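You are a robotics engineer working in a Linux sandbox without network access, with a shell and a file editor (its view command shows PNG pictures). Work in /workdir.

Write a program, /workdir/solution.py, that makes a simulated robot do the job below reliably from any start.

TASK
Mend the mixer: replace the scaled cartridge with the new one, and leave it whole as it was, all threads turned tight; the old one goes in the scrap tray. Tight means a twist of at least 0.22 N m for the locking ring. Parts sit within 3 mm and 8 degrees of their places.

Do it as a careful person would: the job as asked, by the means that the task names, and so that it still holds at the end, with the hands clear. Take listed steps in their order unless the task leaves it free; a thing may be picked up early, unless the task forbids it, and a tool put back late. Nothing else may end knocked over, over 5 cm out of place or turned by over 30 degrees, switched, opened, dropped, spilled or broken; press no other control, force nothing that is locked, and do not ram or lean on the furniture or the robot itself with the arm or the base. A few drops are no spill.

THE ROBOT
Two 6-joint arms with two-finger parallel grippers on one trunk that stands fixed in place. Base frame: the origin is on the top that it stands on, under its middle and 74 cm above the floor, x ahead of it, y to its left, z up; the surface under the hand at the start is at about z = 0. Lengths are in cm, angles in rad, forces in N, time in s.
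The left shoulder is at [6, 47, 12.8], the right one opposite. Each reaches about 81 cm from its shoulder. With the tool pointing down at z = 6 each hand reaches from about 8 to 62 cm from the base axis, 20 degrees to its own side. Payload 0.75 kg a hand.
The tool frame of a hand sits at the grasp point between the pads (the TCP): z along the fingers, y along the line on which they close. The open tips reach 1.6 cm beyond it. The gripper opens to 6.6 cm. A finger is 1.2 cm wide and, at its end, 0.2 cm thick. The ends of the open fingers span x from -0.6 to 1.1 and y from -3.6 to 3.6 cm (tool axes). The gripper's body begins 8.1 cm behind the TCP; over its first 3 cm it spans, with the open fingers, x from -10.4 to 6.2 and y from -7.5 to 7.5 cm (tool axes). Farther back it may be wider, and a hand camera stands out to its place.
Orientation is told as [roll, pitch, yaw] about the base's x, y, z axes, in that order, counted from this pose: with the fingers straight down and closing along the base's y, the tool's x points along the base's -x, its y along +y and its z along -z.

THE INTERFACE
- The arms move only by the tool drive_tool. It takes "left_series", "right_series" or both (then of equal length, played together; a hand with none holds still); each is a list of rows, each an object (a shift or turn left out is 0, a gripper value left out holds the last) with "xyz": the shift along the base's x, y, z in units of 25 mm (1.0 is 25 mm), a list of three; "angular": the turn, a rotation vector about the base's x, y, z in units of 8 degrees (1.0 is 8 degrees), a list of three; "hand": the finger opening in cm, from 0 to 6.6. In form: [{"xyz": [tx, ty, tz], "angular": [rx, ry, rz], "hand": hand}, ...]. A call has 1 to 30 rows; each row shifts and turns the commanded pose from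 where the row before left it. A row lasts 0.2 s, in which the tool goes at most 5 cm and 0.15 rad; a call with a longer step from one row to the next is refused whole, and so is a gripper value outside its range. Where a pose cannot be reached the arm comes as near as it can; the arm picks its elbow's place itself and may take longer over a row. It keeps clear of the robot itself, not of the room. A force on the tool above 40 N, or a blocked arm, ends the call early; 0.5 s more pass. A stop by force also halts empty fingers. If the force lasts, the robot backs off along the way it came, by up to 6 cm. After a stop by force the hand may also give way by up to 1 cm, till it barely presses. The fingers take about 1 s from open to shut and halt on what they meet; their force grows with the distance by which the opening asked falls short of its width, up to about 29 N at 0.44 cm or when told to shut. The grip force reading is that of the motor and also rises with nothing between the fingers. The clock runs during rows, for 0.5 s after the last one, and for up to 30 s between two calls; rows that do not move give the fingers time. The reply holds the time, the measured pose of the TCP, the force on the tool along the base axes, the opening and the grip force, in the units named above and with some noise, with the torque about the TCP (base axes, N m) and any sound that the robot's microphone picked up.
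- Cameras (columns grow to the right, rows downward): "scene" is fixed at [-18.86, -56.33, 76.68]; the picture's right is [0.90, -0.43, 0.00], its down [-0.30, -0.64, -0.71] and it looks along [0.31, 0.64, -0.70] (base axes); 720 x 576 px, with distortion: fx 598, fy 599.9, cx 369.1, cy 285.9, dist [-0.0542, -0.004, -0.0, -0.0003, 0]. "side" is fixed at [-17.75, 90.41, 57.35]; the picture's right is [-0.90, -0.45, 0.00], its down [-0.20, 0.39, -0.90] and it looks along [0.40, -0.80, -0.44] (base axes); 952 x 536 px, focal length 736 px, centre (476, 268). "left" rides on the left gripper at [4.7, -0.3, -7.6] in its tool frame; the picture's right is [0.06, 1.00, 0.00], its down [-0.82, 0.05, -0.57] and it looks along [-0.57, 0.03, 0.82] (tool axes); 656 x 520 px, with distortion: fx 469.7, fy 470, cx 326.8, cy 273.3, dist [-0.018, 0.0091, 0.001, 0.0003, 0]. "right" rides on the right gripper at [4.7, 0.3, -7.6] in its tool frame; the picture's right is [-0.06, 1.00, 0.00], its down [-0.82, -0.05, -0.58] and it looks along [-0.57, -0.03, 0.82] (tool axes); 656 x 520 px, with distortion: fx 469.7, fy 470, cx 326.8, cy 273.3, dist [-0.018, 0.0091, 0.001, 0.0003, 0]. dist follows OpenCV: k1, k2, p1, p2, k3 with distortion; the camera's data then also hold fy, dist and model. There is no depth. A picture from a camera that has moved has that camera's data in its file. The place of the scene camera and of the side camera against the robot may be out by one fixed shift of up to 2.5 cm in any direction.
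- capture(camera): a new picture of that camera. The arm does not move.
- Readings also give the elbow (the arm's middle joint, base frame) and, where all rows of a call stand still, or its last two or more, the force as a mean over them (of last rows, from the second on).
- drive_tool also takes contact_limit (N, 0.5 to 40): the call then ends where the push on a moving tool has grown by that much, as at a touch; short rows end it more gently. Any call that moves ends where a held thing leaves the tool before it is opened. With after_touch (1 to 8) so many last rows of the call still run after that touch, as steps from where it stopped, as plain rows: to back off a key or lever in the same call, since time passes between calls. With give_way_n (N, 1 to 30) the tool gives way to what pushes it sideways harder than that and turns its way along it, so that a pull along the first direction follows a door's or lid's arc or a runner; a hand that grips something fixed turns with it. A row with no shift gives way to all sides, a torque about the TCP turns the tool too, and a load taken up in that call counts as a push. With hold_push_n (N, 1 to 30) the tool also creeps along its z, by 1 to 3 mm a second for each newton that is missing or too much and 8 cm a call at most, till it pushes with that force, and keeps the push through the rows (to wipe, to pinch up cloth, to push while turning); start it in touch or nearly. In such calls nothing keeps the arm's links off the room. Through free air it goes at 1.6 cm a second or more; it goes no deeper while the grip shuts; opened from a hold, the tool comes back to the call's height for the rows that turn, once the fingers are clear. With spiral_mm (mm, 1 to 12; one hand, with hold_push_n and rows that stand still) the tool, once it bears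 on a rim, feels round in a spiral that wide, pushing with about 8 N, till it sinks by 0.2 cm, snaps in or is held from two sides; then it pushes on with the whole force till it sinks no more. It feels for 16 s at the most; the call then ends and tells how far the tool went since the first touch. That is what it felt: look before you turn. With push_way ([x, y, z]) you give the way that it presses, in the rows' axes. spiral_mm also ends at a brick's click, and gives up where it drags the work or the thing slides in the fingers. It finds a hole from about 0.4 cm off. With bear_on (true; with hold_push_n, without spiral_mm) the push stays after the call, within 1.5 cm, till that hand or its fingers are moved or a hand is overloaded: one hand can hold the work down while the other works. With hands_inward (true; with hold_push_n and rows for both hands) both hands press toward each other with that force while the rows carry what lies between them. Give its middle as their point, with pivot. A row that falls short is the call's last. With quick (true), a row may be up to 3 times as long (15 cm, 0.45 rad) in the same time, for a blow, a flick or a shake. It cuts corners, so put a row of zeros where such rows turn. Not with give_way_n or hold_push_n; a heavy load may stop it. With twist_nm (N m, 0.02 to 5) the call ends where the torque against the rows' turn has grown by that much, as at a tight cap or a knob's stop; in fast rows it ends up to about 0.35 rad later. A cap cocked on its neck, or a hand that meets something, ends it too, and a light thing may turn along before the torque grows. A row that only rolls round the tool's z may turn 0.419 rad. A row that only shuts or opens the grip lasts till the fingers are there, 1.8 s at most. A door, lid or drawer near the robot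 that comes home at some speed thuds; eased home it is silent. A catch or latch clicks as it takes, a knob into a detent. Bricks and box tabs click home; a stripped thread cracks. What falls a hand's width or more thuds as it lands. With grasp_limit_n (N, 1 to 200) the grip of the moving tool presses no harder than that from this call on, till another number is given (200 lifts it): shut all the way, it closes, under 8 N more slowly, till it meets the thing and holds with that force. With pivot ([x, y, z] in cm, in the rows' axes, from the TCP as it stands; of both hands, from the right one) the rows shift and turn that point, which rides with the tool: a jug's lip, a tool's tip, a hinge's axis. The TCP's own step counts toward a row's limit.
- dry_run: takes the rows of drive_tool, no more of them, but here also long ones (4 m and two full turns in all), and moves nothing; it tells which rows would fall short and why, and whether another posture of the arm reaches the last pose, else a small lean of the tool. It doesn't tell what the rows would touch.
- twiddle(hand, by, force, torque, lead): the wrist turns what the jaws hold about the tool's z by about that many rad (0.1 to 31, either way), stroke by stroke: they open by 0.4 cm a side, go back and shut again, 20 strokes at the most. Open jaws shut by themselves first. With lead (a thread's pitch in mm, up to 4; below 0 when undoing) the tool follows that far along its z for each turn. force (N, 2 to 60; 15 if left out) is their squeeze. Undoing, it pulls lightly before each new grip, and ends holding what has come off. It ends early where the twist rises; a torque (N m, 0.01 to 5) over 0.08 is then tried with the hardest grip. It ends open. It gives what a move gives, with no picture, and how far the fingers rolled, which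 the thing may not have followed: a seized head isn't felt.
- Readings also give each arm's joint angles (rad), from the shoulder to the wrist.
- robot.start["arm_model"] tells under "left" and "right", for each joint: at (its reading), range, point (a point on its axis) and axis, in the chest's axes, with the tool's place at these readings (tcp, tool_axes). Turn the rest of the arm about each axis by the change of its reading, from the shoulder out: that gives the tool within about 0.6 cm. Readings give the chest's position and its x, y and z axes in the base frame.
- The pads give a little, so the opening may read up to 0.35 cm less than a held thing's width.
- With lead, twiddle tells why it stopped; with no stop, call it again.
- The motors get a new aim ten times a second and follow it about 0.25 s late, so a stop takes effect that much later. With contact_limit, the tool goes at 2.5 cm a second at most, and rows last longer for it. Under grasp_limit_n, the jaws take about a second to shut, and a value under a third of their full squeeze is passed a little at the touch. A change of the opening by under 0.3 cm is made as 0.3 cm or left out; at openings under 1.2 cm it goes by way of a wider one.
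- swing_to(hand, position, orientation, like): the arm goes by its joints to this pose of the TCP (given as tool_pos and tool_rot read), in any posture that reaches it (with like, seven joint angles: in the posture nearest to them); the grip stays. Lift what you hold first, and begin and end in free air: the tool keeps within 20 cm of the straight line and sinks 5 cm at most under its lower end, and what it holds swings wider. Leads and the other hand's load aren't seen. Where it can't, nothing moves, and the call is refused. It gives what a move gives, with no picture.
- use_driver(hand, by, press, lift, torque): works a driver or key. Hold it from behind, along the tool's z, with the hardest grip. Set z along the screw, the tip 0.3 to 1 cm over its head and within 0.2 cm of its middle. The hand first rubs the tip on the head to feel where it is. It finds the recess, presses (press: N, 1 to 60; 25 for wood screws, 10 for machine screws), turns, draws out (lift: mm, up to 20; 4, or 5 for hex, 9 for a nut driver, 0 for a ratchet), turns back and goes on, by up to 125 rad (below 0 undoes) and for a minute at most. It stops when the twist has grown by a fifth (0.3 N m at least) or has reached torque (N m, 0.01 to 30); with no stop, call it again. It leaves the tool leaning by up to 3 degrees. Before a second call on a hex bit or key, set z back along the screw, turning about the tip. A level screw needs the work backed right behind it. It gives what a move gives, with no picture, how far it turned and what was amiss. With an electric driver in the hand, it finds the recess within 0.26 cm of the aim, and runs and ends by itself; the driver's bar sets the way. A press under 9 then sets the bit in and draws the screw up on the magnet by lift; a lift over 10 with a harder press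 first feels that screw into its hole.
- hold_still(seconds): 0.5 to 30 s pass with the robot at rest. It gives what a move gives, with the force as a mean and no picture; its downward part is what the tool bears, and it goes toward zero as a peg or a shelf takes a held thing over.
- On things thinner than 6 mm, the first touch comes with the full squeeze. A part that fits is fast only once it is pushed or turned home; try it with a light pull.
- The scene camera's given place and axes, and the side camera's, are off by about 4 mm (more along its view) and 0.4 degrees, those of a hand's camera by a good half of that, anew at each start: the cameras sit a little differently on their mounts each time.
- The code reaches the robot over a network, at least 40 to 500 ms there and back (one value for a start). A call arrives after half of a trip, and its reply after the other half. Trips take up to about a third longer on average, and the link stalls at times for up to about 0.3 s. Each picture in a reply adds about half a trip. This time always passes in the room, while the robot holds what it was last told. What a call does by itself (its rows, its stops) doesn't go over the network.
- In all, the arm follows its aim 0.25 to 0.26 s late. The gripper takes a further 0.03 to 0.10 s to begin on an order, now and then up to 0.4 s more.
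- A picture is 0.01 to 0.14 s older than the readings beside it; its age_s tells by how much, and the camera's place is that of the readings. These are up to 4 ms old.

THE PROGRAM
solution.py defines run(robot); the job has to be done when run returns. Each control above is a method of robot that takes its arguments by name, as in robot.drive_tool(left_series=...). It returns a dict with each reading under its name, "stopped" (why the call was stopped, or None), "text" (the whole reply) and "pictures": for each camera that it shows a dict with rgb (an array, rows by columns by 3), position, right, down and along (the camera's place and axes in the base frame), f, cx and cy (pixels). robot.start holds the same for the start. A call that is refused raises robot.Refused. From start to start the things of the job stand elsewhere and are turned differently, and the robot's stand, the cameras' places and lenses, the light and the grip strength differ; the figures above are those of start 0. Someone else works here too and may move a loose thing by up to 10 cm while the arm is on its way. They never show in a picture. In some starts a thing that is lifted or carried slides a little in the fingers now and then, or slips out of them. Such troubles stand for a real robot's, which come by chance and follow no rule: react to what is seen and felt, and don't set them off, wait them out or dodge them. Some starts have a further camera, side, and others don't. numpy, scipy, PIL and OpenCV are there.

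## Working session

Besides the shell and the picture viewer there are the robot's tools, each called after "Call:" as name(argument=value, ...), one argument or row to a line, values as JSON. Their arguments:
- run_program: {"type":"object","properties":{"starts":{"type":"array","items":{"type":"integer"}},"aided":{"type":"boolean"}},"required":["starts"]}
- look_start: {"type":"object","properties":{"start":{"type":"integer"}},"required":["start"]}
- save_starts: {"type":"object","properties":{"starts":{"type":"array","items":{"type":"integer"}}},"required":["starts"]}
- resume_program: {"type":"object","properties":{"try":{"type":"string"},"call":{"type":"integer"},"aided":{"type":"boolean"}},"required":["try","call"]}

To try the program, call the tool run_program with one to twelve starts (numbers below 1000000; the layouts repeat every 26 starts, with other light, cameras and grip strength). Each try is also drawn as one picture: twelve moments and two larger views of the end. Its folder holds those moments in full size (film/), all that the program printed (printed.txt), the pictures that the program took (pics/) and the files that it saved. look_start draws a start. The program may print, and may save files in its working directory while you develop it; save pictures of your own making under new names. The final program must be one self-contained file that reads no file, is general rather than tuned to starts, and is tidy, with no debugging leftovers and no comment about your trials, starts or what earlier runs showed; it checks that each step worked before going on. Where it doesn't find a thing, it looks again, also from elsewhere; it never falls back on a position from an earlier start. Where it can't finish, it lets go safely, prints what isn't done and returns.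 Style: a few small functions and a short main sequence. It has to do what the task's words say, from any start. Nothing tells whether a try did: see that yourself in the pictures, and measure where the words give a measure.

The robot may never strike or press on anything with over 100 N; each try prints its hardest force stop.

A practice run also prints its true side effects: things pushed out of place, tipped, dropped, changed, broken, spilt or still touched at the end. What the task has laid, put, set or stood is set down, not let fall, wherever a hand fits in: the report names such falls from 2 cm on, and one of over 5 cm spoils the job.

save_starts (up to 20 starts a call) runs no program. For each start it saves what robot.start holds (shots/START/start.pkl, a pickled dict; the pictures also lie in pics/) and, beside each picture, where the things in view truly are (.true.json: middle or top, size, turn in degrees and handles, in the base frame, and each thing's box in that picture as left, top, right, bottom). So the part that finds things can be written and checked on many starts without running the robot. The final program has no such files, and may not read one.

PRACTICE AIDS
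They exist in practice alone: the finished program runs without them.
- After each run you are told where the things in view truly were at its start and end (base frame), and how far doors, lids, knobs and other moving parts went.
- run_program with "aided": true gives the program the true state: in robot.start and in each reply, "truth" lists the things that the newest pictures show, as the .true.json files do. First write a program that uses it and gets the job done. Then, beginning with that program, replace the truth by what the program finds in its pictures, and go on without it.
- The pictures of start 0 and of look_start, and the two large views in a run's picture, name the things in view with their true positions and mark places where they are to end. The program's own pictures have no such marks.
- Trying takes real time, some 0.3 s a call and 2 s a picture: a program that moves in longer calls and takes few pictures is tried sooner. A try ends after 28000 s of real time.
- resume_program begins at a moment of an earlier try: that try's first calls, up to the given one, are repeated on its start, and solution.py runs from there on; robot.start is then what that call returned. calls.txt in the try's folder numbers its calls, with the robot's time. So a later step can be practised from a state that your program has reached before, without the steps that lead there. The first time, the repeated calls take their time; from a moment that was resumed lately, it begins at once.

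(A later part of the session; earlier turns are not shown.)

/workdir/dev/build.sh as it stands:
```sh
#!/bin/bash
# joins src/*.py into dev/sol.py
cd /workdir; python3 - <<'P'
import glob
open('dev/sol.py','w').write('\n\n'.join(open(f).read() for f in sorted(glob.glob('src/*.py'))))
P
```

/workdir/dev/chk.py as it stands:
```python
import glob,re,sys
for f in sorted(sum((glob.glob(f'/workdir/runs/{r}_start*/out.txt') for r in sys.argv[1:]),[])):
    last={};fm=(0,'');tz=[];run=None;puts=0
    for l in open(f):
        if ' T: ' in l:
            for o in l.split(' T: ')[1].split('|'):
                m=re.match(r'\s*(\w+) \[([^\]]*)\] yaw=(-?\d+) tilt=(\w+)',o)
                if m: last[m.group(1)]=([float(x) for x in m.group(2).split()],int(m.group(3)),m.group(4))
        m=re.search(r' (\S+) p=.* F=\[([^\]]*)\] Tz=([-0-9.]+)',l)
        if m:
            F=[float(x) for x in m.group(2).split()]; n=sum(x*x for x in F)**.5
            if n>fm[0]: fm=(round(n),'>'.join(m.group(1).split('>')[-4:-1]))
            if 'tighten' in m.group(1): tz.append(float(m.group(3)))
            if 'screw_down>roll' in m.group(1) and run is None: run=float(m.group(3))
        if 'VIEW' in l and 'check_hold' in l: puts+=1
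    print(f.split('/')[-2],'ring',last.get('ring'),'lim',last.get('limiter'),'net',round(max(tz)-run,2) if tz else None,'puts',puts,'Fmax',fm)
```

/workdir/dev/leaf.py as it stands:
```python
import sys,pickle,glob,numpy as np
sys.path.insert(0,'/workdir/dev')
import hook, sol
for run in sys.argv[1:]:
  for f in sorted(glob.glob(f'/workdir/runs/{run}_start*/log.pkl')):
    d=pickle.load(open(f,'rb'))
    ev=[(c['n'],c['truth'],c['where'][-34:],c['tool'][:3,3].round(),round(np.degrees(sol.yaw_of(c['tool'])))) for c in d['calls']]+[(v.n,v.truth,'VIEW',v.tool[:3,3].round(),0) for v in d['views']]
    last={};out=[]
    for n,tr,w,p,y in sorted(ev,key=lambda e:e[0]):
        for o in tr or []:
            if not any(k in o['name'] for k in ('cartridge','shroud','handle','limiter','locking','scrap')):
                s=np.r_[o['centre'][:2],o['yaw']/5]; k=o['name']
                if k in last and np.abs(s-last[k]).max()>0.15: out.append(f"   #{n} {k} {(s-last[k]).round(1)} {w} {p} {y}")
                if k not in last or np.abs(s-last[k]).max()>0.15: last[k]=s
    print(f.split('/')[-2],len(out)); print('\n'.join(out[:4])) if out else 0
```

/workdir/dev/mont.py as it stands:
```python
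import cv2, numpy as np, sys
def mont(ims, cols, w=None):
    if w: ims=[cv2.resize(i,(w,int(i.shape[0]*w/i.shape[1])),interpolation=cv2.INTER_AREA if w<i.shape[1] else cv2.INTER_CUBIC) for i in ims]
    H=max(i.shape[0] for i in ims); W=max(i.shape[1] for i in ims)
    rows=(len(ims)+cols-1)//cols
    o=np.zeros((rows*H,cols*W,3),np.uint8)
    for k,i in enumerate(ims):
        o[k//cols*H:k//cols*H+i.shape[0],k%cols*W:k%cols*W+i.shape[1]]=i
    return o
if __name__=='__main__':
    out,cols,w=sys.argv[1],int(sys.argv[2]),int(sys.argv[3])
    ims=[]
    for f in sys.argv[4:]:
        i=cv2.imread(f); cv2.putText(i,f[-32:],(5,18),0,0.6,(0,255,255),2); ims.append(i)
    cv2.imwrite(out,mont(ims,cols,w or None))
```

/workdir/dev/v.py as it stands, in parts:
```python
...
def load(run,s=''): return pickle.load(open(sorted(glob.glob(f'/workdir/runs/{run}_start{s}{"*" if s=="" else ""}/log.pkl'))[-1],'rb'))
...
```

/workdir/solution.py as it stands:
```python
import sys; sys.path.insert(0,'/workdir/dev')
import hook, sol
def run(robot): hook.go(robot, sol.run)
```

Call:
run_program(
  starts=[213,224,218,215,222,221,225,223,219,231,211,220],
  aided=true,
)

```text
start 213: the program ran to its end; ended at 892 s after 606 calls; force stops 0; side effects: none; picture: runs/046_start213/film.png
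truly, at the start (base frame, cm): new cartridge middle [7.1, -19.3, 3.3], turned 154.0 degrees; mixer shroud middle [16.0, 12.0, 13.0], turned -90.0 degrees; mixer handle middle [13.0, 12.0, 16.5], turned -90.0 degrees; scrap top [18.6, -5.9, 0.4], turned 87.0 degrees; mixer leaflet middle [37.1, 32.0, 13.3], turned -91.0 degrees; notebook middle [47.0, -36.0, 0.7], turned -82.0 degrees
truly, at the end (base frame, cm): mixer shroud middle [16.0, 12.0, 13.0], turned -89.0 degrees; mixer handle middle [13.0, 12.0, 16.5], turned -90.0 degrees; scaled cartridge middle [18.8, -5.9, 3.7], turned -166.0 degrees; scrap top [18.6, -5.9, 0.4], turned 87.0 degrees; mixer leaflet middle [37.1, 32.0, 13.3], turned -91.0 degrees; scrap tray middle [18.6, -5.9, 1.4], turned 87.0 degrees; notebook middle [47.0, -36.0, 0.7], turned -82.0 degrees

start 224: the program ran to its end; ended at 1190 s after 609 calls; force stops 0; side effects: none; picture: runs/046_start224/film.png
truly, at the start (base frame, cm): new cartridge middle [22.4, 1.9, 3.3], turned 105.0 degrees; mixer shroud middle [16.0, 12.0, 13.0], turned -90.0 degrees; mixer handle middle [13.0, 12.0, 16.5], turned -90.0 degrees; scrap top [14.2, -12.1, 0.4], turned -65.0 degrees; mixer leaflet middle [37.0, 32.3, 13.3], turned -95.0 degrees; notebook middle [47.0, -36.0, 0.7], turned -82.0 degrees
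truly, at the end (base frame, cm): mixer shroud middle [16.0, 12.0, 13.0], turned -89.0 degrees; mixer handle middle [13.0, 11.9, 16.5], turned -89.0 degrees; scaled cartridge middle [14.2, -11.8, 3.7], turned -12.0 degrees; scrap top [14.2, -12.1, 0.4], turned -65.0 degrees; mixer leaflet middle [37.0, 32.3, 13.3], turned -95.0 degrees; scrap tray middle [14.2, -12.1, 1.4], turned -65.0 degrees; notebook middle [47.0, -36.0, 0.7], turned -82.0 degrees; marker pen middle [49.0, -21.0, 0.9], turned -15.0 degrees

start 218: the program ran to its end; ended at 1096 s after 658 calls; force stops 0; side effects: none; picture: runs/046_start218/film.png
truly, at the start (base frame, cm): new cartridge middle [8.8, -7.7, 3.3], turned -23.0 degrees; mixer shroud middle [16.0, 7.0, 13.0], turned -90.0 degrees; mixer handle middle [13.0, 7.0, 16.5], turned -90.0 degrees; scrap top [20.0, -28.0, 0.4], turned -94.0 degrees; scrap tray middle [20.0, -28.0, 1.4], turned -94.0 degrees; mixer leaflet middle [32.4, 43.0, 13.3], turned -108.0 degrees; marker pen middle [49.0, -26.0, 0.9], turned -15.0 degrees
truly, at the end (base frame, cm): new cartridge middle [15.9, 7.0, 13.5], turned -93.0 degrees; mixer shroud middle [16.0, 7.0, 13.0], turned -89.0 degrees; mixer handle middle [13.0, 7.0, 16.5], turned -90.0 degrees; scaled cartridge middle [20.5, -28.1, 3.7], turned -37.0 degrees; scrap top [20.0, -28.0, 0.4], turned -94.0 degrees; scrap tray middle [20.0, -28.0, 1.4], turned -94.0 degrees; mixer leaflet middle [32.4, 43.0, 13.3], turned -108.0 degrees; notebook middle [47.0, -41.0, 0.7], turned -82.0 degrees; marker pen middle [49.0, -26.0, 0.9], turned -15.0 degrees

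start 215: the program ran to its end; ended at 1368 s after 749 calls; force stops 0; side effects: none; picture: runs/046_start215/film.png
truly, at the start (base frame, cm): new cartridge middle [5.8, -13.6, 3.3], turned 79.0 degrees; mixer shroud middle [16.0, 2.0, 13.0], turned -90.0 degrees; mixer handle middle [13.0, 2.0, 16.5], turned -90.0 degrees; scrap top [20.0, -33.0, 0.4], turned -94.0 degrees; mixer leaflet middle [32.1, 36.9, 13.3], turned -88.0 degrees; scrap tray middle [20.0, -33.0, 1.4], turned -94.0 degrees; notebook middle [47.0, -46.0, 0.7], turned -82.0 degrees; marker pen middle [49.0, -31.0, 0.9], turned -15.0 degrees
truly, at the end (base frame, cm): new cartridge middle [15.8, 2.0, 13.5], turned -89.0 degrees; mixer shroud middle [16.0, 2.0, 13.0], turned -90.0 degrees; mixer handle middle [13.0, 2.0, 16.5], turned -90.0 degrees; scaled cartridge middle [20.8, -31.7, 3.7], turned -44.0 degrees; scrap top [20.0, -33.0, 0.4], turned -94.0 degrees; mixer leaflet middle [32.1, 36.9, 13.3], turned -88.0 degrees; scrap tray middle [20.0, -33.0, 1.4], turned -94.0 degrees; marker pen middle [49.0, -31.0, 0.9], turned -15.0 degrees

start 222: the program ran to its end; ended at 1060 s after 663 calls; force stops 0; side effects: none; picture: runs/046_start222/film.png
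truly, at the start (base frame, cm): new cartridge middle [17.7, -10.1, 3.3], turned 38.0 degrees; mixer shroud middle [16.0, 12.0, 13.0], turned -90.0 degrees; mixer handle middle [13.0, 12.0, 16.5], turned -90.0 degrees; scrap top [20.0, -23.0, 0.4], turned -94.0 degrees; mixer leaflet middle [33.1, 43.2, 13.3], turned -77.0 degrees; notebook middle [47.0, -36.0, 0.7], turned -82.0 degrees; scrap tray middle [20.0, -23.0, 1.4], turned -94.0 degrees
truly, at the end (base frame, cm): new cartridge middle [15.8, 12.0, 13.5], turned -89.0 degrees; mixer shroud middle [16.0, 12.0, 13.0], turned -90.0 degrees; mixer handle middle [13.0, 12.0, 16.5], turned -90.0 degrees; scaled cartridge middle [20.6, -23.1, 3.7], turned -26.0 degrees; scrap top [20.0, -23.0, 0.4], turned -94.0 degrees; mixer leaflet middle [33.1, 43.2, 13.3], turned -77.0 degrees; scrap tray middle [20.0, -23.0, 1.4], turned -94.0 degrees; notebook middle [47.0, -36.0, 0.7], turned -82.0 degrees

start 221: the program ran to its end; ended at 856 s after 588 calls; force stops 0; side effects: none; picture: runs/046_start221/film.png
truly, at the start (base frame, cm): new cartridge middle [1.8, 14.9, 3.3], turned -48.0 degrees; mixer shroud middle [16.0, 12.0, 13.0], turned -90.0 degrees; mixer handle middle [13.0, 12.0, 16.5], turned -90.0 degrees; scrap top [15.3, -13.2, 0.4], turned -127.0 degrees; mixer leaflet middle [39.9, 37.9, 13.3], turned -110.0 degrees; notebook middle [47.0, -36.0, 0.7], turned -82.0 degrees
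truly, at the end (base frame, cm): new cartridge middle [15.9, 12.0, 13.5], turned -93.0 degrees; mixer shroud middle [16.0, 12.0, 13.0], turned -90.0 degrees; mixer handle middle [13.0, 12.0, 16.5], turned -90.0 degrees; scaled cartridge middle [15.2, -13.0, 3.7], turned -15.0 degrees; scrap top [15.3, -13.2, 0.4], turned -127.0 degrees; scrap tray middle [15.3, -13.2, 1.4], turned -127.0 degrees; mixer leaflet middle [39.9, 37.9, 13.3], turned -110.0 degrees; notebook middle [47.0, -36.0, 0.7], turned -82.0 degrees; marker pen middle [49.0, -21.0, 0.9], turned -15.0 degrees

start 225: the program ran to its end; ended at 909 s after 612 calls; force stops 0; side effects: none; picture: runs/046_start225/film.png
truly, at the start (base frame, cm): new cartridge middle [18.6, -1.6, 3.3], turned 25.0 degrees; mixer shroud middle [16.0, 12.0, 13.0], turned -90.0 degrees; mixer handle middle [13.0, 12.0, 16.5], turned -90.0 degrees; scrap top [15.5, -16.5, 0.4], turned 168.0 degrees; mixer leaflet middle [35.8, 37.3, 13.3], turned -80.0 degrees; notebook middle [47.0, -36.0, 0.7], turned -82.0 degrees
truly, at the end (base frame, cm): new cartridge middle [15.8, 12.0, 13.5], turned -87.0 degrees; mixer shroud middle [16.0, 12.0, 13.0], turned -90.0 degrees; mixer handle middle [13.0, 12.0, 16.5], turned -90.0 degrees; scaled cartridge middle [15.0, -16.3, 3.7], turned -16.0 degrees; scrap top [15.5, -16.5, 0.4], turned 168.0 degrees; mixer leaflet middle [35.8, 37.3, 13.3], turned -80.0 degrees; scrap tray middle [15.5, -16.5, 1.4], turned 168.0 degrees; notebook middle [47.0, -36.0, 0.7], turned -82.0 degrees; marker pen middle [49.0, -21.0, 0.9], turned -15.0 degrees

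start 223: the program ran to its end; ended at 937 s after 612 calls; force stops 0; side effects: none; picture: runs/046_start223/film.png
truly, at the start (base frame, cm): new cartridge middle [15.4, -0.5, 3.3], turned -81.0 degrees; mixer shroud middle [16.0, 12.0, 13.0], turned -90.0 degrees; mixer handle middle [13.0, 12.0, 16.5], turned -90.0 degrees; scrap top [11.7, -19.2, 0.4], turned -170.0 degrees; mixer leaflet middle [40.3, 32.8, 13.3], turned -99.0 degrees; notebook middle [47.0, -36.0, 0.7], turned -82.0 degrees
truly, at the end (base frame, cm): new cartridge middle [15.8, 12.0, 13.5], turned -90.0 degrees; mixer shroud middle [16.0, 12.0, 13.0], turned -90.0 degrees; mixer handle middle [13.0, 12.0, 16.5], turned -89.0 degrees; scaled cartridge middle [11.3, -19.1, 3.7], turned -19.0 degrees; scrap top [11.7, -19.2, 0.4], turned -170.0 degrees; scrap tray middle [11.7, -19.2, 1.4], turned -170.0 degrees; mixer leaflet middle [40.3, 32.8, 13.3], turned -99.0 degrees; notebook middle [47.0, -36.0, 0.7], turned -82.0 degrees; marker pen middle [49.0, -21.0, 0.9], turned -15.0 degrees

start 219: the program ran to its end; ended at 1032 s after 582 calls; force stops 0; side effects: none; picture: runs/046_start219/film.png
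truly, at the start (base frame, cm): new cartridge middle [8.6, -4.1, 3.3], turned -19.0 degrees; mixer shroud middle [16.0, 12.0, 13.0], turned -90.0 degrees; mixer handle middle [13.0, 12.0, 16.5], turned -90.0 degrees; scrap top [14.3, -13.7, 0.4], turned 3.0 degrees; mixer leaflet middle [36.8, 30.1, 13.3], turned -82.0 degrees; notebook middle [47.0, -36.0, 0.7], turned -82.0 degrees
truly, at the end (base frame, cm): new cartridge middle [15.9, 12.0, 13.5], turned -86.0 degrees; mixer shroud middle [16.0, 12.0, 13.0], turned -91.0 degrees; mixer handle middle [13.0, 12.0, 16.5], turned -90.0 degrees; scaled cartridge middle [14.2, -13.5, 3.7], turned -15.0 degrees; scrap top [14.3, -13.7, 0.4], turned 3.0 degrees; mixer leaflet middle [36.8, 30.1, 13.3], turned -82.0 degrees; scrap tray middle [14.3, -13.7, 1.4], turned 3.0 degrees; notebook middle [47.0, -36.0, 0.7], turned -82.0 degrees

start 231: the program ran to its end; ended at 882 s after 598 calls; force stops 0; side effects: none; picture: runs/046_start231/film.png
truly, at the start (base frame, cm): new cartridge middle [19.2, -5.5, 3.3], turned 49.0 degrees; mixer shroud middle [16.0, 12.0, 13.0], turned -90.0 degrees; mixer handle middle [13.0, 12.0, 16.5], turned -90.0 degrees; scrap top [20.0, -23.0, 0.4], turned -94.0 degrees; mixer leaflet middle [32.8, 37.2, 13.3], turned -87.0 degrees; notebook middle [47.0, -36.0, 0.7], turned -82.0 degrees; scrap tray middle [20.0, -23.0, 1.4], turned -94.0 degrees
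truly, at the end (base frame, cm): new cartridge middle [15.9, 12.0, 13.5], turned -91.0 degrees; mixer shroud middle [16.0, 12.0, 13.0], turned -91.0 degrees; mixer handle middle [13.0, 12.0, 16.5], turned -91.0 degrees; scaled cartridge middle [20.4, -22.8, 3.7], turned -30.0 degrees; scrap top [20.0, -23.0, 0.4], turned -94.0 degrees; mixer leaflet middle [32.8, 37.2, 13.3], turned -87.0 degrees; scrap tray middle [20.0, -23.0, 1.4], turned -94.0 degrees; notebook middle [47.0, -36.0, 0.7], turned -82.0 degrees; marker pen middle [49.0, -21.0, 0.9], turned -15.0 degrees

start 211: the program ran to its end; ended at 1016 s after 599 calls; force stops 0; side effects: none; picture: runs/046_start211/film.png
truly, at the start (base frame, cm): new cartridge middle [21.6, 2.6, 3.3], turned -23.0 degrees; mixer shroud middle [16.0, 12.0, 13.0], turned -90.0 degrees; mixer handle middle [13.0, 12.0, 16.5], turned -90.0 degrees; scrap top [20.0, -23.0, 0.4], turned -94.0 degrees; mixer leaflet middle [33.6, 51.7, 13.3], turned -73.0 degrees; notebook middle [47.0, -36.0, 0.7], turned -82.0 degrees; scrap tray middle [20.0, -23.0, 1.4], turned -94.0 degrees
truly, at the end (base frame, cm): new cartridge middle [15.8, 12.0, 13.5], turned -89.0 degrees; mixer shroud middle [16.0, 12.0, 13.0], turned -89.0 degrees; mixer handle middle [13.0, 12.0, 16.5], turned -90.0 degrees; scaled cartridge middle [20.2, -22.9, 3.7], turned -24.0 degrees; scrap top [20.0, -23.0, 0.4], turned -94.0 degrees; scrap tray middle [20.0, -23.0, 1.4], turned -94.0 degrees; mixer leaflet middle [33.6, 51.7, 13.3], turned -73.0 degrees; notebook middle [47.0, -36.0, 0.7], turned -82.0 degrees; marker pen middle [49.0, -21.0, 0.9], turned -15.0 degrees

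start 220: the program ran to its end; ended at 973 s after 591 calls; force stops 0; side effects: none; picture: runs/046_start220/film.png
truly, at the start (base frame, cm): new cartridge middle [11.2, 0.9, 3.3], turned 14.0 degrees; mixer shroud middle [16.0, 12.0, 13.0], turned -90.0 degrees; mixer handle middle [13.0, 12.0, 16.5], turned -90.0 degrees; scrap top [20.0, -23.0, 0.4], turned -94.0 degrees; mixer leaflet middle [41.7, 48.4, 13.3], turned -105.0 degrees; notebook middle [47.0, -36.0, 0.7], turned -82.0 degrees; scrap tray middle [20.0, -23.0, 1.4], turned -94.0 degrees
truly, at the end (base frame, cm): mixer shroud middle [16.0, 12.0, 13.0], turned -90.0 degrees; mixer handle middle [13.0, 12.0, 16.5], turned -90.0 degrees; scaled cartridge middle [19.8, -23.1, 3.7], turned 17.0 degrees; scrap top [20.0, -23.0, 0.4], turned -94.0 degrees; scrap tray middle [20.0, -23.0, 1.4], turned -94.0 degrees; mixer leaflet middle [41.7, 48.4, 13.3], turned -105.0 degrees; notebook middle [47.0, -36.0, 0.7], turned -82.0 degrees; marker pen middle [49.0, -21.0, 0.9], turned -15.0 degrees
```

```bash
cd /workdir; python3 dev/chk.py 046 | cut -c1-220; for d in runs/046_*; do echo $(basename $d) $(grep -h "^Once more\|^The \|^Stopped\|^On with\|Error" $d/out.txt | tr '\n' ' ') '| new:' $(grep -o "new \[[^]]*\] yaw=[-0-9]*" $d/out.txt | tail -1); done | cut -c1-260; python3 dev/leaf.py 046 | grep -v " 0$"
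```

```text
046_start211 ring ([0.0, 0.0, 11.2], -114, '0') lim ([-0.1, -0.1, 13.95], 1, '0') net 0.38 puts 5 Fmax (22, 'put_on>goes_home>lower')
046_start213 ring ([0.0, 0.0, 11.2], -115, '0') lim ([0.0, 0.0, 13.95], 0, '0') net 0.4 puts 5 Fmax (21, 'put_on>goes_home>lower')
046_start215 ring ([0.0, 0.0, 11.2], -116, '0') lim ([0.0, 0.0, 13.95], 1, '0') net 0.35 puts 5 Fmax (22, 'put_on>goes_home>lower')
046_start218 ring ([0.0, 0.0, 11.2], -108, '0') lim ([0.0, 0.0, 13.95], 0, '0') net 0.42 puts 5 Fmax (19, 'find_lug>look_at>look_from')
046_start219 ring ([0.0, 0.0, 11.2], -118, '0') lim ([0.0, 0.0, 13.95], 0, '0') net 0.44 puts 5 Fmax (20, 'put_on>goes_home>lower')
046_start220 ring ([0.0, 0.0, 11.2], -122, '0') lim ([0.0, 0.0, 13.95], 0, '0') net 0.43 puts 5 Fmax (21, 'put_on>goes_home>lower')
046_start221 ring ([0.0, 0.0, 11.2], -116, '0') lim ([0.0, 0.0, 13.95], 0, '0') net 0.36 puts 5 Fmax (21, 'put_on>goes_home>lower')
046_start222 ring ([0.0, 0.0, 11.2], -111, '0') lim ([-0.1, 0.1, 13.95], 0, '0') net 0.32 puts 6 Fmax (21, 'put_on>goes_home>lower')
046_start223 ring ([0.0, 0.0, 11.2], -115, '0') lim ([0.0, 0.0, 13.95], -1, '0') net 0.42 puts 6 Fmax (21, 'put_on>goes_home>lower')
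046_start224 ring ([0.0, 0.0, 11.2], -133, '0') lim ([-0.1, 0.0, 13.95], 1, '0') net 0.46 puts 6 Fmax (21, 'put_on>goes_home>lower')
046_start225 ring ([0.0, 0.0, 11.2], -117, '0') lim ([0.0, 0.1, 13.95], 0, '0') net 0.41 puts 7 Fmax (22, 'put_on>goes_home>lower')
046_start231 ring ([0.0, 0.0, 11.2], -113, '0') lim ([0.0, 0.0, 13.95], 0, '0') net 0.38 puts 5 Fmax (22, 'put_on>goes_home>lower')
046_start211 The locking ring is tightened with 0.42 N m. The mixer is mended. | new: new [-0.05 0. 10.2 ] yaw=1
046_start213 The locking ring is tightened with 0.40 N m. The mixer is mended. | new: new [-0.05 0. 10.2 ] yaw=1
046_start215 The locking ring is tightened with 0.38 N m. The mixer is mended. | new: new [-0.05 0. 10.2 ] yaw=1
046_start218 Once more, as the locking ring is no longer there. The locking ring is tightened with 0.37 N m. The mixer is mended. | new: new [ 0.05 -0.01 10.2 ] yaw=-3
046_start219 The locking ring is tightened with 0.38 N m. The mixer is mended. | new: new [ 0.05 0.01 10.2 ] yaw=4
046_start220 The locking ring is tightened with 0.43 N m. The mixer is mended. | new: new [-0.05 0.01 10.2 ] yaw=2
046_start221 The locking ring is tightened with 0.35 N m. The mixer is mended. | new: new [ 0.05 -0.01 10.2 ] yaw=-3
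046_start222 The locking ring is tightened with 0.34 N m. The mixer is mended. | new: new [-0.05 0. 10.2 ] yaw=1
046_start223 The locking ring is tightened with 0.40 N m. The mixer is mended. | new: new [-0.05 0. 10.2 ] yaw=0
046_start224 The locking ring is tightened with 0.42 N m. The mixer is mended. | new: new [-0.05 0.01 10.2 ] yaw=2
046_start225 The locking ring is tightened with 0.41 N m. The mixer is mended. | new: new [-0.05 0.01 10.2 ] yaw=3
046_start231 The locking ring is tightened with 0.37 N m. The mixer is mended. | new: new [ 0.05 -0. 10.2 ] yaw=-1
```

```bash
cd /workdir && dev/build.sh && cp dev/sol.py solution.py && cp dev/sol.py solution_v7.py && rm -rf src_v7 && cp -r src src_v7 && grep -n "import\|open(" solution.py | head -20; wc -l solution.py
```

```text
6:from dataclasses import dataclass, replace
7:from functools import cache
8:from itertools import product
10:import cv2
11:import numpy as np
12:from numpy.linalg import inv, norm
13:from scipy.ndimage import (binary_closing, binary_opening, distance_transform_edt, label, map_coordinates,
15:from scipy.optimize import least_squares
16:from scipy.spatial.distance import cdist
17:from scipy.spatial.transform import Rotation
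1357 solution.py
```

Call:
run_program(
  starts=[46,47,48,49,50,51,54,55,56,57,58,59],
)

```text
start 46: the program ran to its end; ended at 996 s after 632 calls; force stops 0; side effects: none; picture: runs/047_start46/film.png
truly, at the start (base frame, cm): new cartridge middle [20.1, -7.9, 3.3], turned -170.0 degrees; mixer shroud middle [16.0, 12.0, 13.0], turned -90.0 degrees; mixer handle middle [13.0, 12.0, 16.5], turned -90.0 degrees; scrap top [20.0, -23.0, 0.4], turned -94.0 degrees; notebook middle [47.0, -36.0, 0.7], turned -82.0 degrees; mixer leaflet middle [34.1, 50.0, 13.3], turned -85.0 degrees; scrap tray middle [20.0, -23.0, 1.4], turned -94.0 degrees
truly, at the end (base frame, cm): new cartridge middle [15.8, 12.0, 13.5], turned -91.0 degrees; mixer shroud middle [16.0, 12.0, 13.0], turned -91.0 degrees; mixer handle middle [13.0, 12.0, 16.5], turned -90.0 degrees; scaled cartridge middle [20.3, -22.4, 3.7], turned -30.0 degrees; scrap top [20.0, -23.0, 0.4], turned -94.0 degrees; scrap tray middle [20.0, -23.0, 1.4], turned -94.0 degrees; mixer leaflet middle [34.1, 50.0, 13.3], turned -85.0 degrees; notebook middle [47.0, -36.0, 0.7], turned -82.0 degrees
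Once more, as the hand does not get down to the new cartridge.
The locking ring is tightened with 0.36 N m.
The mixer is mended.

start 47: the program ran to its end; ended at 1104 s after 638 calls; force stops 0; side effects: none; picture: runs/047_start47/film.png
truly, at the start (base frame, cm): new cartridge middle [22.5, -3.5, 3.3], turned 123.0 degrees; mixer shroud middle [16.0, 12.0, 13.0], turned -90.0 degrees; mixer handle middle [13.0, 12.0, 16.5], turned -90.0 degrees; scrap top [20.0, -23.0, 0.4], turned -94.0 degrees; mixer leaflet middle [39.2, 51.5, 13.3], turned -96.0 degrees; notebook middle [47.0, -36.0, 0.7], turned -82.0 degrees; scrap tray middle [20.0, -23.0, 1.4], turned -94.0 degrees
truly, at the end (base frame, cm): mixer shroud middle [16.0, 12.0, 13.0], turned -90.0 degrees; mixer handle middle [13.0, 12.0, 16.5], turned -90.0 degrees; scaled cartridge middle [20.4, -23.5, 3.7], turned -21.0 degrees; scrap top [20.0, -23.0, 0.4], turned -94.0 degrees; scrap tray middle [20.0, -23.0, 1.4], turned -94.0 degrees; mixer leaflet middle [39.2, 51.5, 13.3], turned -96.0 degrees; notebook middle [47.0, -36.0, 0.7], turned -82.0 degrees
The locking ring is tightened with 0.39 N m.
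Once more, as the heat limiter is no longer there.
The mixer is mended.

start 48: the program ran to its end; ended at 1039 s after 686 calls; force stops 0; side effects: none; picture: runs/047_start48/film.png
truly, at the start (base frame, cm): new cartridge middle [24.1, -9.6, 3.3], turned 50.0 degrees; mixer shroud middle [16.0, 12.0, 13.0], turned -90.0 degrees; mixer handle middle [13.0, 12.0, 16.5], turned -90.0 degrees; scrap top [20.0, -23.0, 0.4], turned -94.0 degrees; mixer leaflet middle [42.3, 38.0, 13.3], turned -83.0 degrees; notebook middle [47.0, -36.0, 0.7], turned -82.0 degrees; scrap tray middle [20.0, -23.0, 1.4], turned -94.0 degrees
truly, at the end (base frame, cm): new cartridge middle [15.8, 12.0, 13.5], turned -87.0 degrees; mixer shroud middle [16.0, 12.0, 13.0], turned -91.0 degrees; mixer handle middle [13.0, 12.0, 16.5], turned -90.0 degrees; scaled cartridge middle [20.4, -23.1, 3.7], turned -31.0 degrees; scrap top [20.0, -23.0, 0.4], turned -94.0 degrees; scrap tray middle [20.0, -23.0, 1.4], turned -94.0 degrees; mixer leaflet middle [42.3, 38.0, 13.3], turned -83.0 degrees; notebook middle [47.0, -36.0, 0.7], turned -82.0 degrees
Once more, as the locking ring has slipped out of the fingers.
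The locking ring is tightened with 0.45 N m.
The mixer is mended.

start 49: the program ran to its end; ended at 1210 s after 682 calls; force stops 0; side effects: none; picture: runs/047_start49/film.png
truly, at the start (base frame, cm): new cartridge middle [19.2, -5.5, 3.3], turned 49.0 degrees; mixer shroud middle [16.0, 12.0, 13.0], turned -90.0 degrees; mixer handle middle [13.0, 12.0, 16.5], turned -90.0 degrees; scrap top [20.0, -23.0, 0.4], turned -94.0 degrees; mixer leaflet middle [32.8, 37.2, 13.3], turned -87.0 degrees; notebook middle [47.0, -36.0, 0.7], turned -82.0 degrees; scrap tray middle [20.0, -23.0, 1.4], turned -94.0 degrees
truly, at the end (base frame, cm): new cartridge middle [15.9, 12.0, 13.5], turned -93.0 degrees; mixer shroud middle [16.0, 12.0, 13.0], turned -91.0 degrees; mixer handle middle [13.0, 12.0, 16.5], turned -91.0 degrees; scaled cartridge middle [20.2, -23.0, 3.7], turned -19.0 degrees; scrap top [20.0, -23.0, 0.4], turned -94.0 degrees; mixer leaflet middle [32.8, 37.2, 13.3], turned -87.0 degrees; scrap tray middle [20.0, -23.0, 1.4], turned -94.0 degrees; notebook middle [47.0, -36.0, 0.7], turned -82.0 degrees; marker pen middle [49.0, -21.0, 0.9], turned -15.0 degrees
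Once more, as the locking ring has slipped out of the fingers.
The locking ring is tightened with 0.40 N m.
The mixer is mended.

start 50: the program ran to its end; ended at 926 s after 585 calls; force stops 0; side effects: none; picture: runs/047_start50/film.png
truly, at the start (base frame, cm): new cartridge middle [15.7, -7.7, 3.3], turned -93.0 degrees; mixer shroud middle [16.0, 12.0, 13.0], turned -90.0 degrees; mixer handle middle [13.0, 12.0, 16.5], turned -90.0 degrees; scrap top [20.0, -23.0, 0.4], turned -94.0 degrees; mixer leaflet middle [45.9, 30.6, 13.3], turned -98.0 degrees; notebook middle [47.0, -36.0, 0.7], turned -82.0 degrees; scrap tray middle [20.0, -23.0, 1.4], turned -94.0 degrees
truly, at the end (base frame, cm): new cartridge middle [15.8, 12.0, 13.5], turned -90.0 degrees; mixer shroud middle [16.0, 12.0, 13.0], turned -91.0 degrees; mixer handle middle [13.0, 12.0, 16.5], turned -90.0 degrees; scaled cartridge middle [20.0, -23.3, 3.7], turned -30.0 degrees; scrap top [20.0, -23.0, 0.4], turned -94.0 degrees; scrap tray middle [20.0, -23.0, 1.4], turned -94.0 degrees; mixer leaflet middle [45.9, 30.6, 13.3], turned -98.0 degrees; notebook middle [47.0, -36.0, 0.7], turned -82.0 degrees; marker pen middle [49.0, -21.0, 0.9], turned -15.0 degrees
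The locking ring is tightened with 0.39 N m.
The mixer is mended.

start 51: the program ran to its end; ended at 1050 s after 632 calls; force stops 0; side effects: none; picture: runs/047_start51/film.png
truly, at the start (base frame, cm): new cartridge middle [8.5, -22.6, 3.3], turned -123.0 degrees; mixer shroud middle [16.0, 12.0, 13.0], turned -90.0 degrees; mixer handle middle [13.0, 12.0, 16.5], turned -90.0 degrees; scrap top [20.0, -23.0, 0.4], turned -94.0 degrees; mixer leaflet middle [38.2, 43.3, 13.3], turned -92.0 degrees; notebook middle [47.0, -36.0, 0.7], turned -82.0 degrees; scrap tray middle [20.0, -23.0, 1.4], turned -94.0 degrees
truly, at the end (base frame, cm): new cartridge middle [15.9, 12.0, 13.5], turned -89.0 degrees; mixer shroud middle [16.0, 12.0, 13.0], turned -90.0 degrees; mixer handle middle [13.0, 12.0, 16.5], turned -90.0 degrees; scaled cartridge middle [20.2, -23.3, 3.7], turned -30.0 degrees; scrap top [20.0, -23.0, 0.4], turned -94.0 degrees; scrap tray middle [20.0, -23.0, 1.4], turned -94.0 degrees; mixer leaflet middle [38.2, 43.3, 13.3], turned -92.0 degrees; notebook middle [47.0, -36.0, 0.7], turned -82.0 degrees
The locking ring is tightened with 0.36 N m.
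The mixer is mended.

start 54: the program ran to its end; ended at 1119 s after 670 calls; force stops 0; side effects: none; picture: runs/047_start54/film.png
truly, at the start (base frame, cm): new cartridge middle [3.5, -13.3, 3.3], turned -155.0 degrees; mixer shroud middle [16.0, 12.0, 13.0], turned -90.0 degrees; mixer handle middle [13.0, 12.0, 16.5], turned -90.0 degrees; scrap top [20.0, -23.0, 0.4], turned -94.0 degrees; notebook middle [47.0, -36.0, 0.7], turned -82.0 degrees; mixer leaflet middle [36.4, 51.8, 13.3], turned -85.0 degrees; scrap tray middle [20.0, -23.0, 1.4], turned -94.0 degrees
truly, at the end (base frame, cm): new cartridge middle [15.8, 12.0, 13.5], turned -92.0 degrees; mixer shroud middle [16.0, 12.0, 13.0], turned -90.0 degrees; mixer handle middle [13.0, 12.0, 16.5], turned -90.0 degrees; scaled cartridge middle [20.2, -22.7, 3.7], turned -30.0 degrees; scrap top [20.0, -23.0, 0.4], turned -94.0 degrees; scrap tray middle [20.0, -23.0, 1.4], turned -94.0 degrees; mixer leaflet middle [36.4, 51.8, 13.3], turned -85.0 degrees; notebook middle [47.0, -36.0, 0.7], turned -82.0 degrees
Once more, as the fingers missed the new cartridge.
The locking ring is tightened with 0.42 N m.
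The mixer is mended.

start 55: the program ran to its end; ended at 1352 s after 653 calls; force stops 0; side effects: none; picture: runs/047_start55/film.png
truly, at the start (base frame, cm): new cartridge middle [21.6, 2.6, 3.3], turned -23.0 degrees; mixer shroud middle [16.0, 12.0, 13.0], turned -90.0 degrees; mixer handle middle [13.0, 12.0, 16.5], turned -90.0 degrees; scrap top [20.0, -23.0, 0.4], turned -94.0 degrees; mixer leaflet middle [33.6, 51.7, 13.3], turned -73.0 degrees; notebook middle [47.0, -36.0, 0.7], turned -82.0 degrees; scrap tray middle [20.0, -23.0, 1.4], turned -94.0 degrees
truly, at the end (base frame, cm): new cartridge middle [15.9, 12.0, 13.5], turned -88.0 degrees; mixer shroud middle [16.0, 12.0, 13.0], turned -89.0 degrees; mixer handle middle [13.0, 12.0, 16.5], turned -90.0 degrees; scaled cartridge middle [20.1, -23.1, 3.7], turned -29.0 degrees; scrap top [20.0, -23.0, 0.4], turned -94.0 degrees; scrap tray middle [20.0, -23.0, 1.4], turned -94.0 degrees; mixer leaflet middle [33.6, 51.7, 13.3], turned -73.0 degrees; notebook middle [47.0, -36.0, 0.7], turned -82.0 degrees; marker pen middle [49.0, -21.0, 0.9], turned -15.0 degrees
The locking ring is tightened with 0.39 N m.
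Once more, as the handle is no longer there.
The mixer is mended.

start 56: the program ran to its end; ended at 955 s after 590 calls; force stops 0; side effects: none; picture: runs/047_start56/film.png
truly, at the start (base frame, cm): new cartridge middle [21.3, -1.1, 3.3], turned -79.0 degrees; mixer shroud middle [16.0, 12.0, 13.0], turned -90.0 degrees; mixer handle middle [13.0, 12.0, 16.5], turned -90.0 degrees; scrap top [20.0, -23.0, 0.4], turned -94.0 degrees; mixer leaflet middle [48.2, 40.4, 13.3], turned -94.0 degrees; notebook middle [47.0, -36.0, 0.7], turned -82.0 degrees; scrap tray middle [20.0, -23.0, 1.4], turned -94.0 degrees
truly, at the end (base frame, cm): new cartridge middle [15.8, 12.0, 13.5], turned -89.0 degrees; mixer shroud middle [16.0, 12.0, 13.0], turned -90.0 degrees; mixer handle middle [13.0, 12.0, 16.5], turned -91.0 degrees; scaled cartridge middle [20.4, -22.6, 3.7], turned -31.0 degrees; scrap top [20.0, -23.0, 0.4], turned -94.0 degrees; scrap tray middle [20.0, -23.0, 1.4], turned -94.0 degrees; mixer leaflet middle [48.2, 40.4, 13.3], turned -94.0 degrees; notebook middle [47.0, -36.0, 0.7], turned -82.0 degrees
The locking ring is tightened with 0.35 N m.
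The mixer is mended.

start 57: the program ran to its end; ended at 926 s after 611 calls; force stops 0; side effects: none; picture: runs/047_start57/film.png
truly, at the start (base frame, cm): new cartridge middle [7.1, -19.3, 3.3], turned 154.0 degrees; mixer shroud middle [16.0, 12.0, 13.0], turned -90.0 degrees; mixer handle middle [13.0, 12.0, 16.5], turned -90.0 degrees; scrap top [18.6, -5.9, 0.4], turned 87.0 degrees; mixer leaflet middle [37.1, 32.0, 13.3], turned -91.0 degrees; notebook middle [47.0, -36.0, 0.7], turned -82.0 degrees
truly, at the end (base frame, cm): new cartridge middle [15.8, 12.0, 13.5], turned -89.0 degrees; mixer shroud middle [16.0, 12.0, 13.0], turned -90.0 degrees; mixer handle middle [13.0, 12.0, 16.5], turned -90.0 degrees; scaled cartridge middle [18.7, -6.0, 3.7], turned -165.0 degrees; scrap top [18.6, -5.9, 0.4], turned 87.0 degrees; mixer leaflet middle [37.1, 32.0, 13.3], turned -91.0 degrees; scrap tray middle [18.6, -5.9, 1.4], turned 87.0 degrees; notebook middle [47.0, -36.0, 0.7], turned -82.0 degrees
The locking ring is tightened with 0.39 N m.
The mixer is mended.

start 58: the program ran to its end; ended at 964 s after 595 calls; force stops 0; side effects: none; picture: runs/047_start58/film.png
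truly, at the start (base frame, cm): new cartridge middle [3.0, -19.9, 3.3], turned 148.0 degrees; mixer shroud middle [16.0, 12.0, 13.0], turned -90.0 degrees; mixer handle middle [13.0, 12.0, 16.5], turned -90.0 degrees; scrap top [20.2, -6.6, 0.4], turned -85.0 degrees; mixer leaflet middle [41.3, 49.0, 13.3], turned -83.0 degrees; notebook middle [47.0, -36.0, 0.7], turned -82.0 degrees; scrap tray middle [20.2, -6.6, 1.4], turned -85.0 degrees
truly, at the end (base frame, cm): new cartridge middle [15.9, 12.0, 13.5], turned -90.0 degrees; mixer shroud middle [16.0, 12.0, 13.0], turned -91.0 degrees; mixer handle middle [13.0, 12.0, 16.5], turned -90.0 degrees; scaled cartridge middle [20.3, -6.2, 3.7], turned -172.0 degrees; scrap top [20.2, -6.6, 0.4], turned -85.0 degrees; scrap tray middle [20.2, -6.6, 1.4], turned -85.0 degrees; mixer leaflet middle [41.3, 49.0, 13.3], turned -83.0 degrees; notebook middle [47.0, -36.0, 0.7], turned -82.0 degrees; marker pen middle [49.0, -21.0, 0.9], turned -15.0 degrees
The locking ring is tightened with 0.35 N m.
The mixer is mended.

start 59: the program ran to its end; ended at 1278 s after 687 calls; force stops 0; side effects: none; picture: runs/047_start59/film.png
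truly, at the start (base frame, cm): new cartridge middle [5.8, -13.6, 3.3], turned 79.0 degrees; mixer shroud middle [16.0, 2.0, 13.0], turned -90.0 degrees; mixer handle middle [13.0, 2.0, 16.5], turned -90.0 degrees; scrap top [20.0, -33.0, 0.4], turned -94.0 degrees; mixer leaflet middle [32.1, 36.9, 13.3], turned -88.0 degrees; notebook middle [47.0, -46.0, 0.7], turned -82.0 degrees; scrap tray middle [20.0, -33.0, 1.4], turned -94.0 degrees; marker pen middle [49.0, -31.0, 0.9], turned -15.0 degrees
truly, at the end (base frame, cm): mixer shroud middle [16.0, 2.0, 13.0], turned -89.0 degrees; mixer handle middle [13.0, 2.0, 16.5], turned -90.0 degrees; scaled cartridge middle [20.6, -31.0, 3.7], turned -40.0 degrees; scrap top [20.0, -33.0, 0.4], turned -94.0 degrees; mixer leaflet middle [32.1, 36.9, 13.3], turned -88.0 degrees; scrap tray middle [20.0, -33.0, 1.4], turned -94.0 degrees; marker pen middle [49.0, -31.0, 0.9], turned -15.0 degrees
The locking ring is tightened with 0.35 N m.
The mixer is mended.
```

```bash
cd /workdir; cat dev/pm.py; for s in 46 47 54 59 48 49; do echo $s $(ls runs/047_start$s/pics/*.png | wc -l); done; ls runs/047_start46/pics | head -8; head -5 runs/047_start46/calls.txt | cut -c1-200
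```

```text
import sys,json,cv2,numpy as np; sys.path.insert(0,'/workdir/dev')
from mont import mont
d=sys.argv[1]; cols,w=int(sys.argv[2]),int(sys.argv[3]); ims=[]
for n in sys.argv[4:]:
    import glob
    f=sorted(glob.glob(f'runs/{d}/pics/{int(n):03d}_*.png'))[0]; im=cv2.imread(f); j=json.load(open(f[:-3]+'json'))
    im=np.clip((im/255.)**.7*280,0,255).astype(np.uint8)
    cv2.putText(im,f"{n} {j['position']}",(5,28),0,0.9,(0,255,255),2); ims.append(im)
cv2.imwrite('/workdir/out/a.png',mont(ims,cols,w))
46 88
47 94
54 88
59 85
48 102
49 92
000_left.json
000_left.png
000_right.json
000_right.png
000_scene.json
000_scene.png
000_side.json
000_side.png
1 1.9 s swing_to
2 3.2 s swing_to
3 6.7 s drive_tool
4 6.9 s capture
5 11.7 s drive_tool
```

View /workdir/runs/047_start59/film.png

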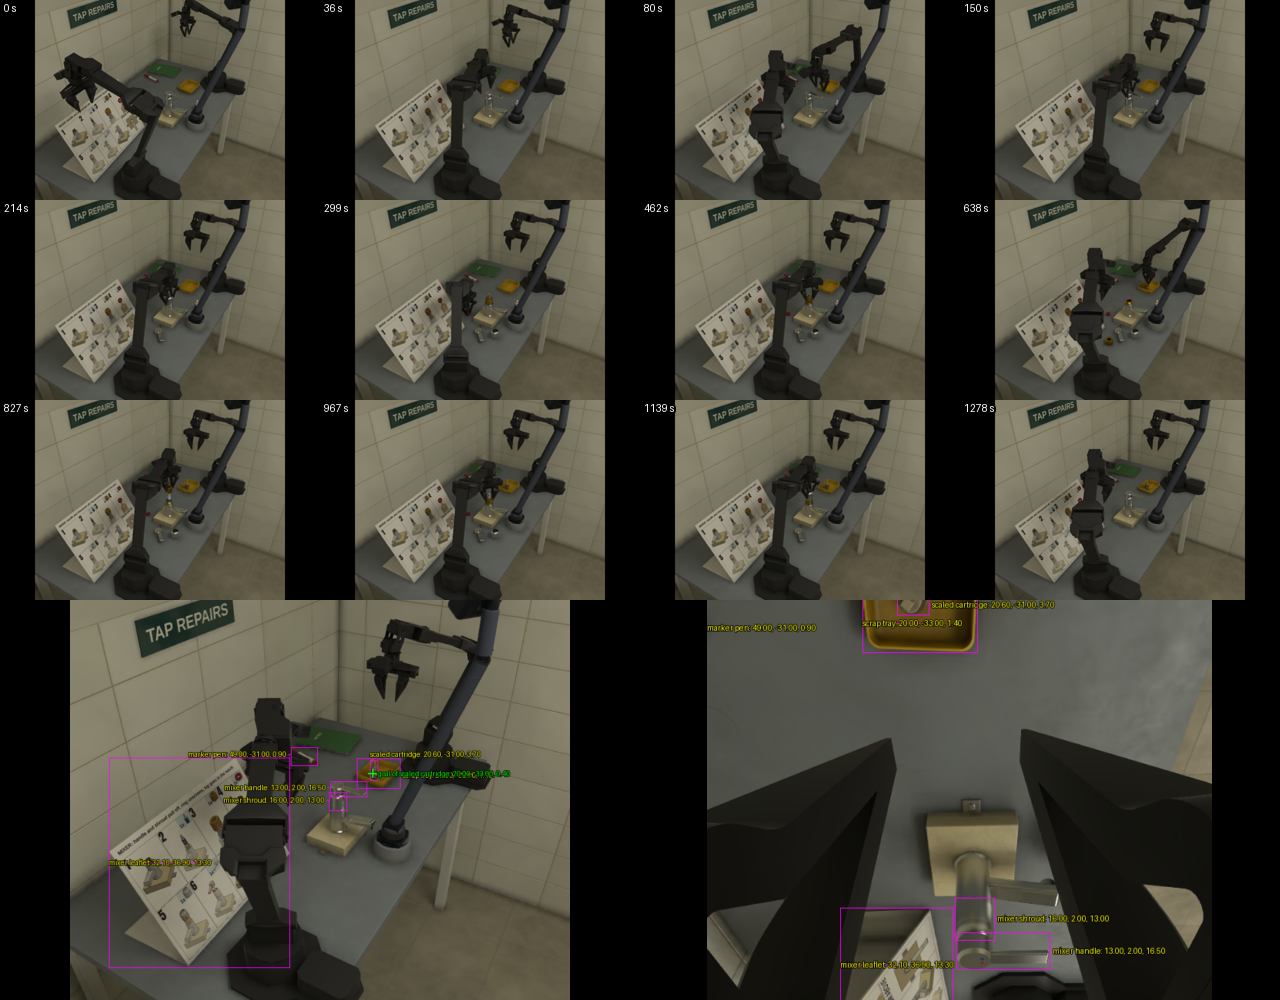

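```bash
cd /workdir && cat > dev/seat.py <<'EOF'
# crops of the mixer's top from the last look-at-seat pictures of unaided runs
import sys,json,glob,cv2,numpy as np
rows=[]
for d in sorted(glob.glob(f'/workdir/runs/{sys.argv[1]}_start*')):
    fs=sorted(glob.glob(d+'/pics/*_left.json'))[1:]
    P=np.array([json.load(open(f))['position'] for f in fs])
    last=P[-1]; sel=[i for i in range(len(fs)) if np.linalg.norm(P[i]-last)<1.6][-5:]
    ims=[]
    for i in sel:
        im=cv2.imread(fs[i][:-4]+'png'); im=np.clip((im/255.)**.7*280,0,255).astype(np.uint8)[130:430,180:480]
        im=cv2.resize(im,(150,150),interpolation=cv2.INTER_AREA); cv2.putText(im,d.split('start')[-1]+':'+fs[i].split('/')[-1][:3],(3,14),0,.45,(0,255,255),1); ims.append(im)
    ims+=[np.zeros((150,150,3),np.uint8)]*(5-len(ims)); rows.append(np.hstack(ims))
rows+=[np.zeros_like(rows[0])]*(len(rows)%2); h=len(rows)//2
cv2.imwrite('/workdir/out/a.png',np.hstack([np.vstack(rows[:h]),np.vstack(rows[h:])]))
EOF
python3 dev/seat.py 047
```

```text
(no output)
```

View /workdir/out/a.png

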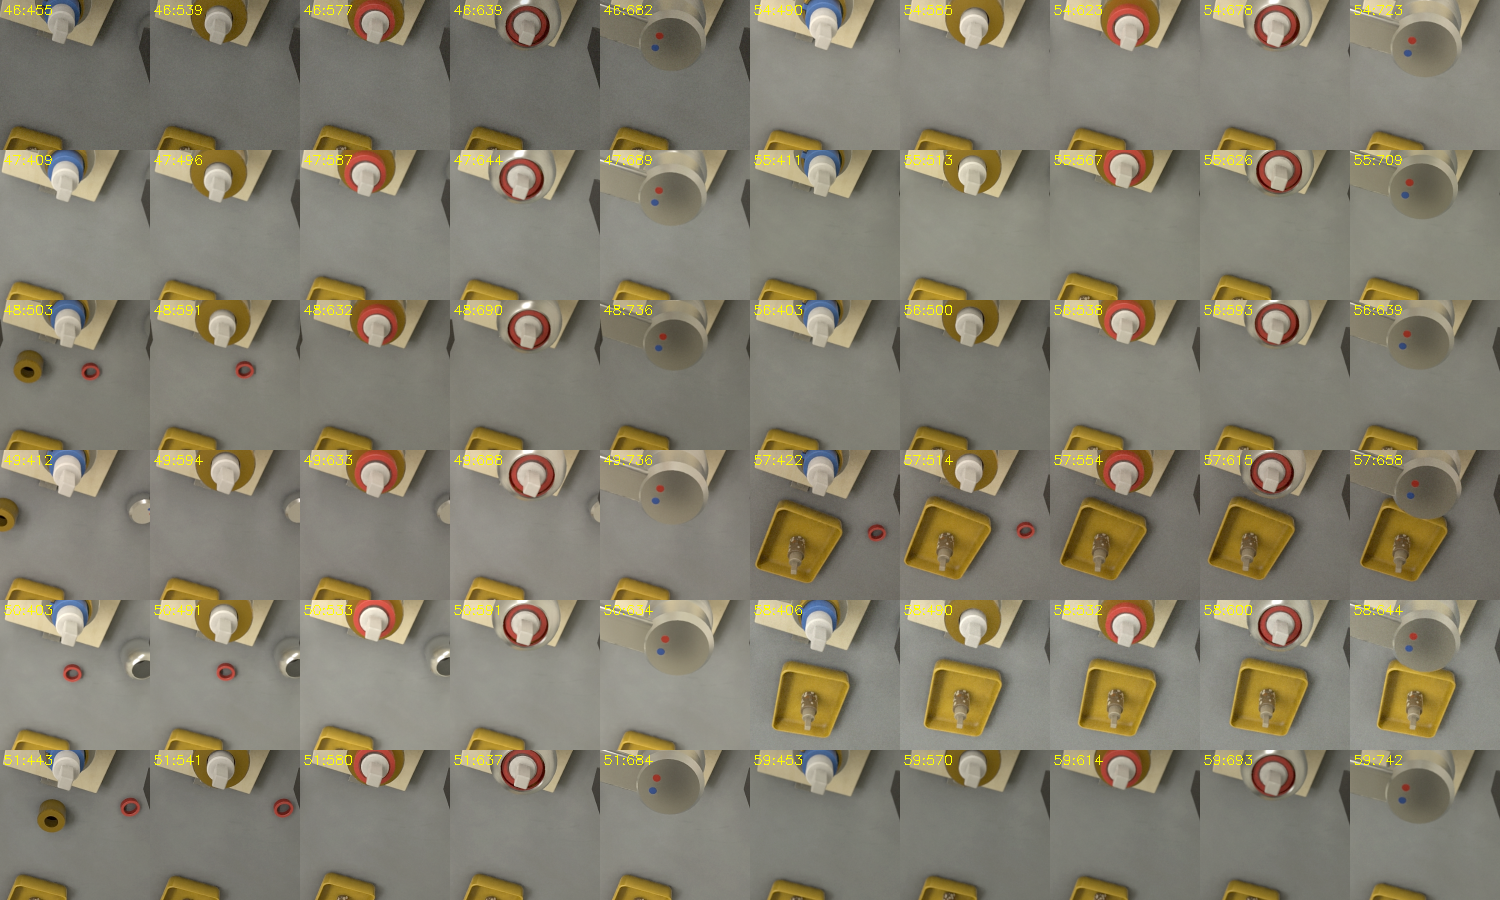

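```bash
cd /workdir && python3 - <<'EOF'
import json,glob,cv2,numpy as np,sys
sys.path.insert(0,'dev')
from mont import mont
ims=[]
for s,lo,hi in ((46,350,435),(54,345,470)):
    for f in sorted(glob.glob(f'runs/047_start{s}/pics/*.json')):
        n=int(f.split('/')[-1][:3])
        if lo<=n<=hi:
            j=json.load(open(f)); im=cv2.imread(f[:-4]+'png'); im=np.clip((im/255.)**.7*280,0,255).astype(np.uint8)
            cv2.putText(im,f"{s}:{n} {f[-10:-5]} {np.round(j['position']).astype(int)}",(5,34),0,1.1,(0,255,255),3); ims.append(im)
print(len(ims))
cv2.imwrite('out/a.png',mont(ims,6,300))
EOF
```

```text
30
```

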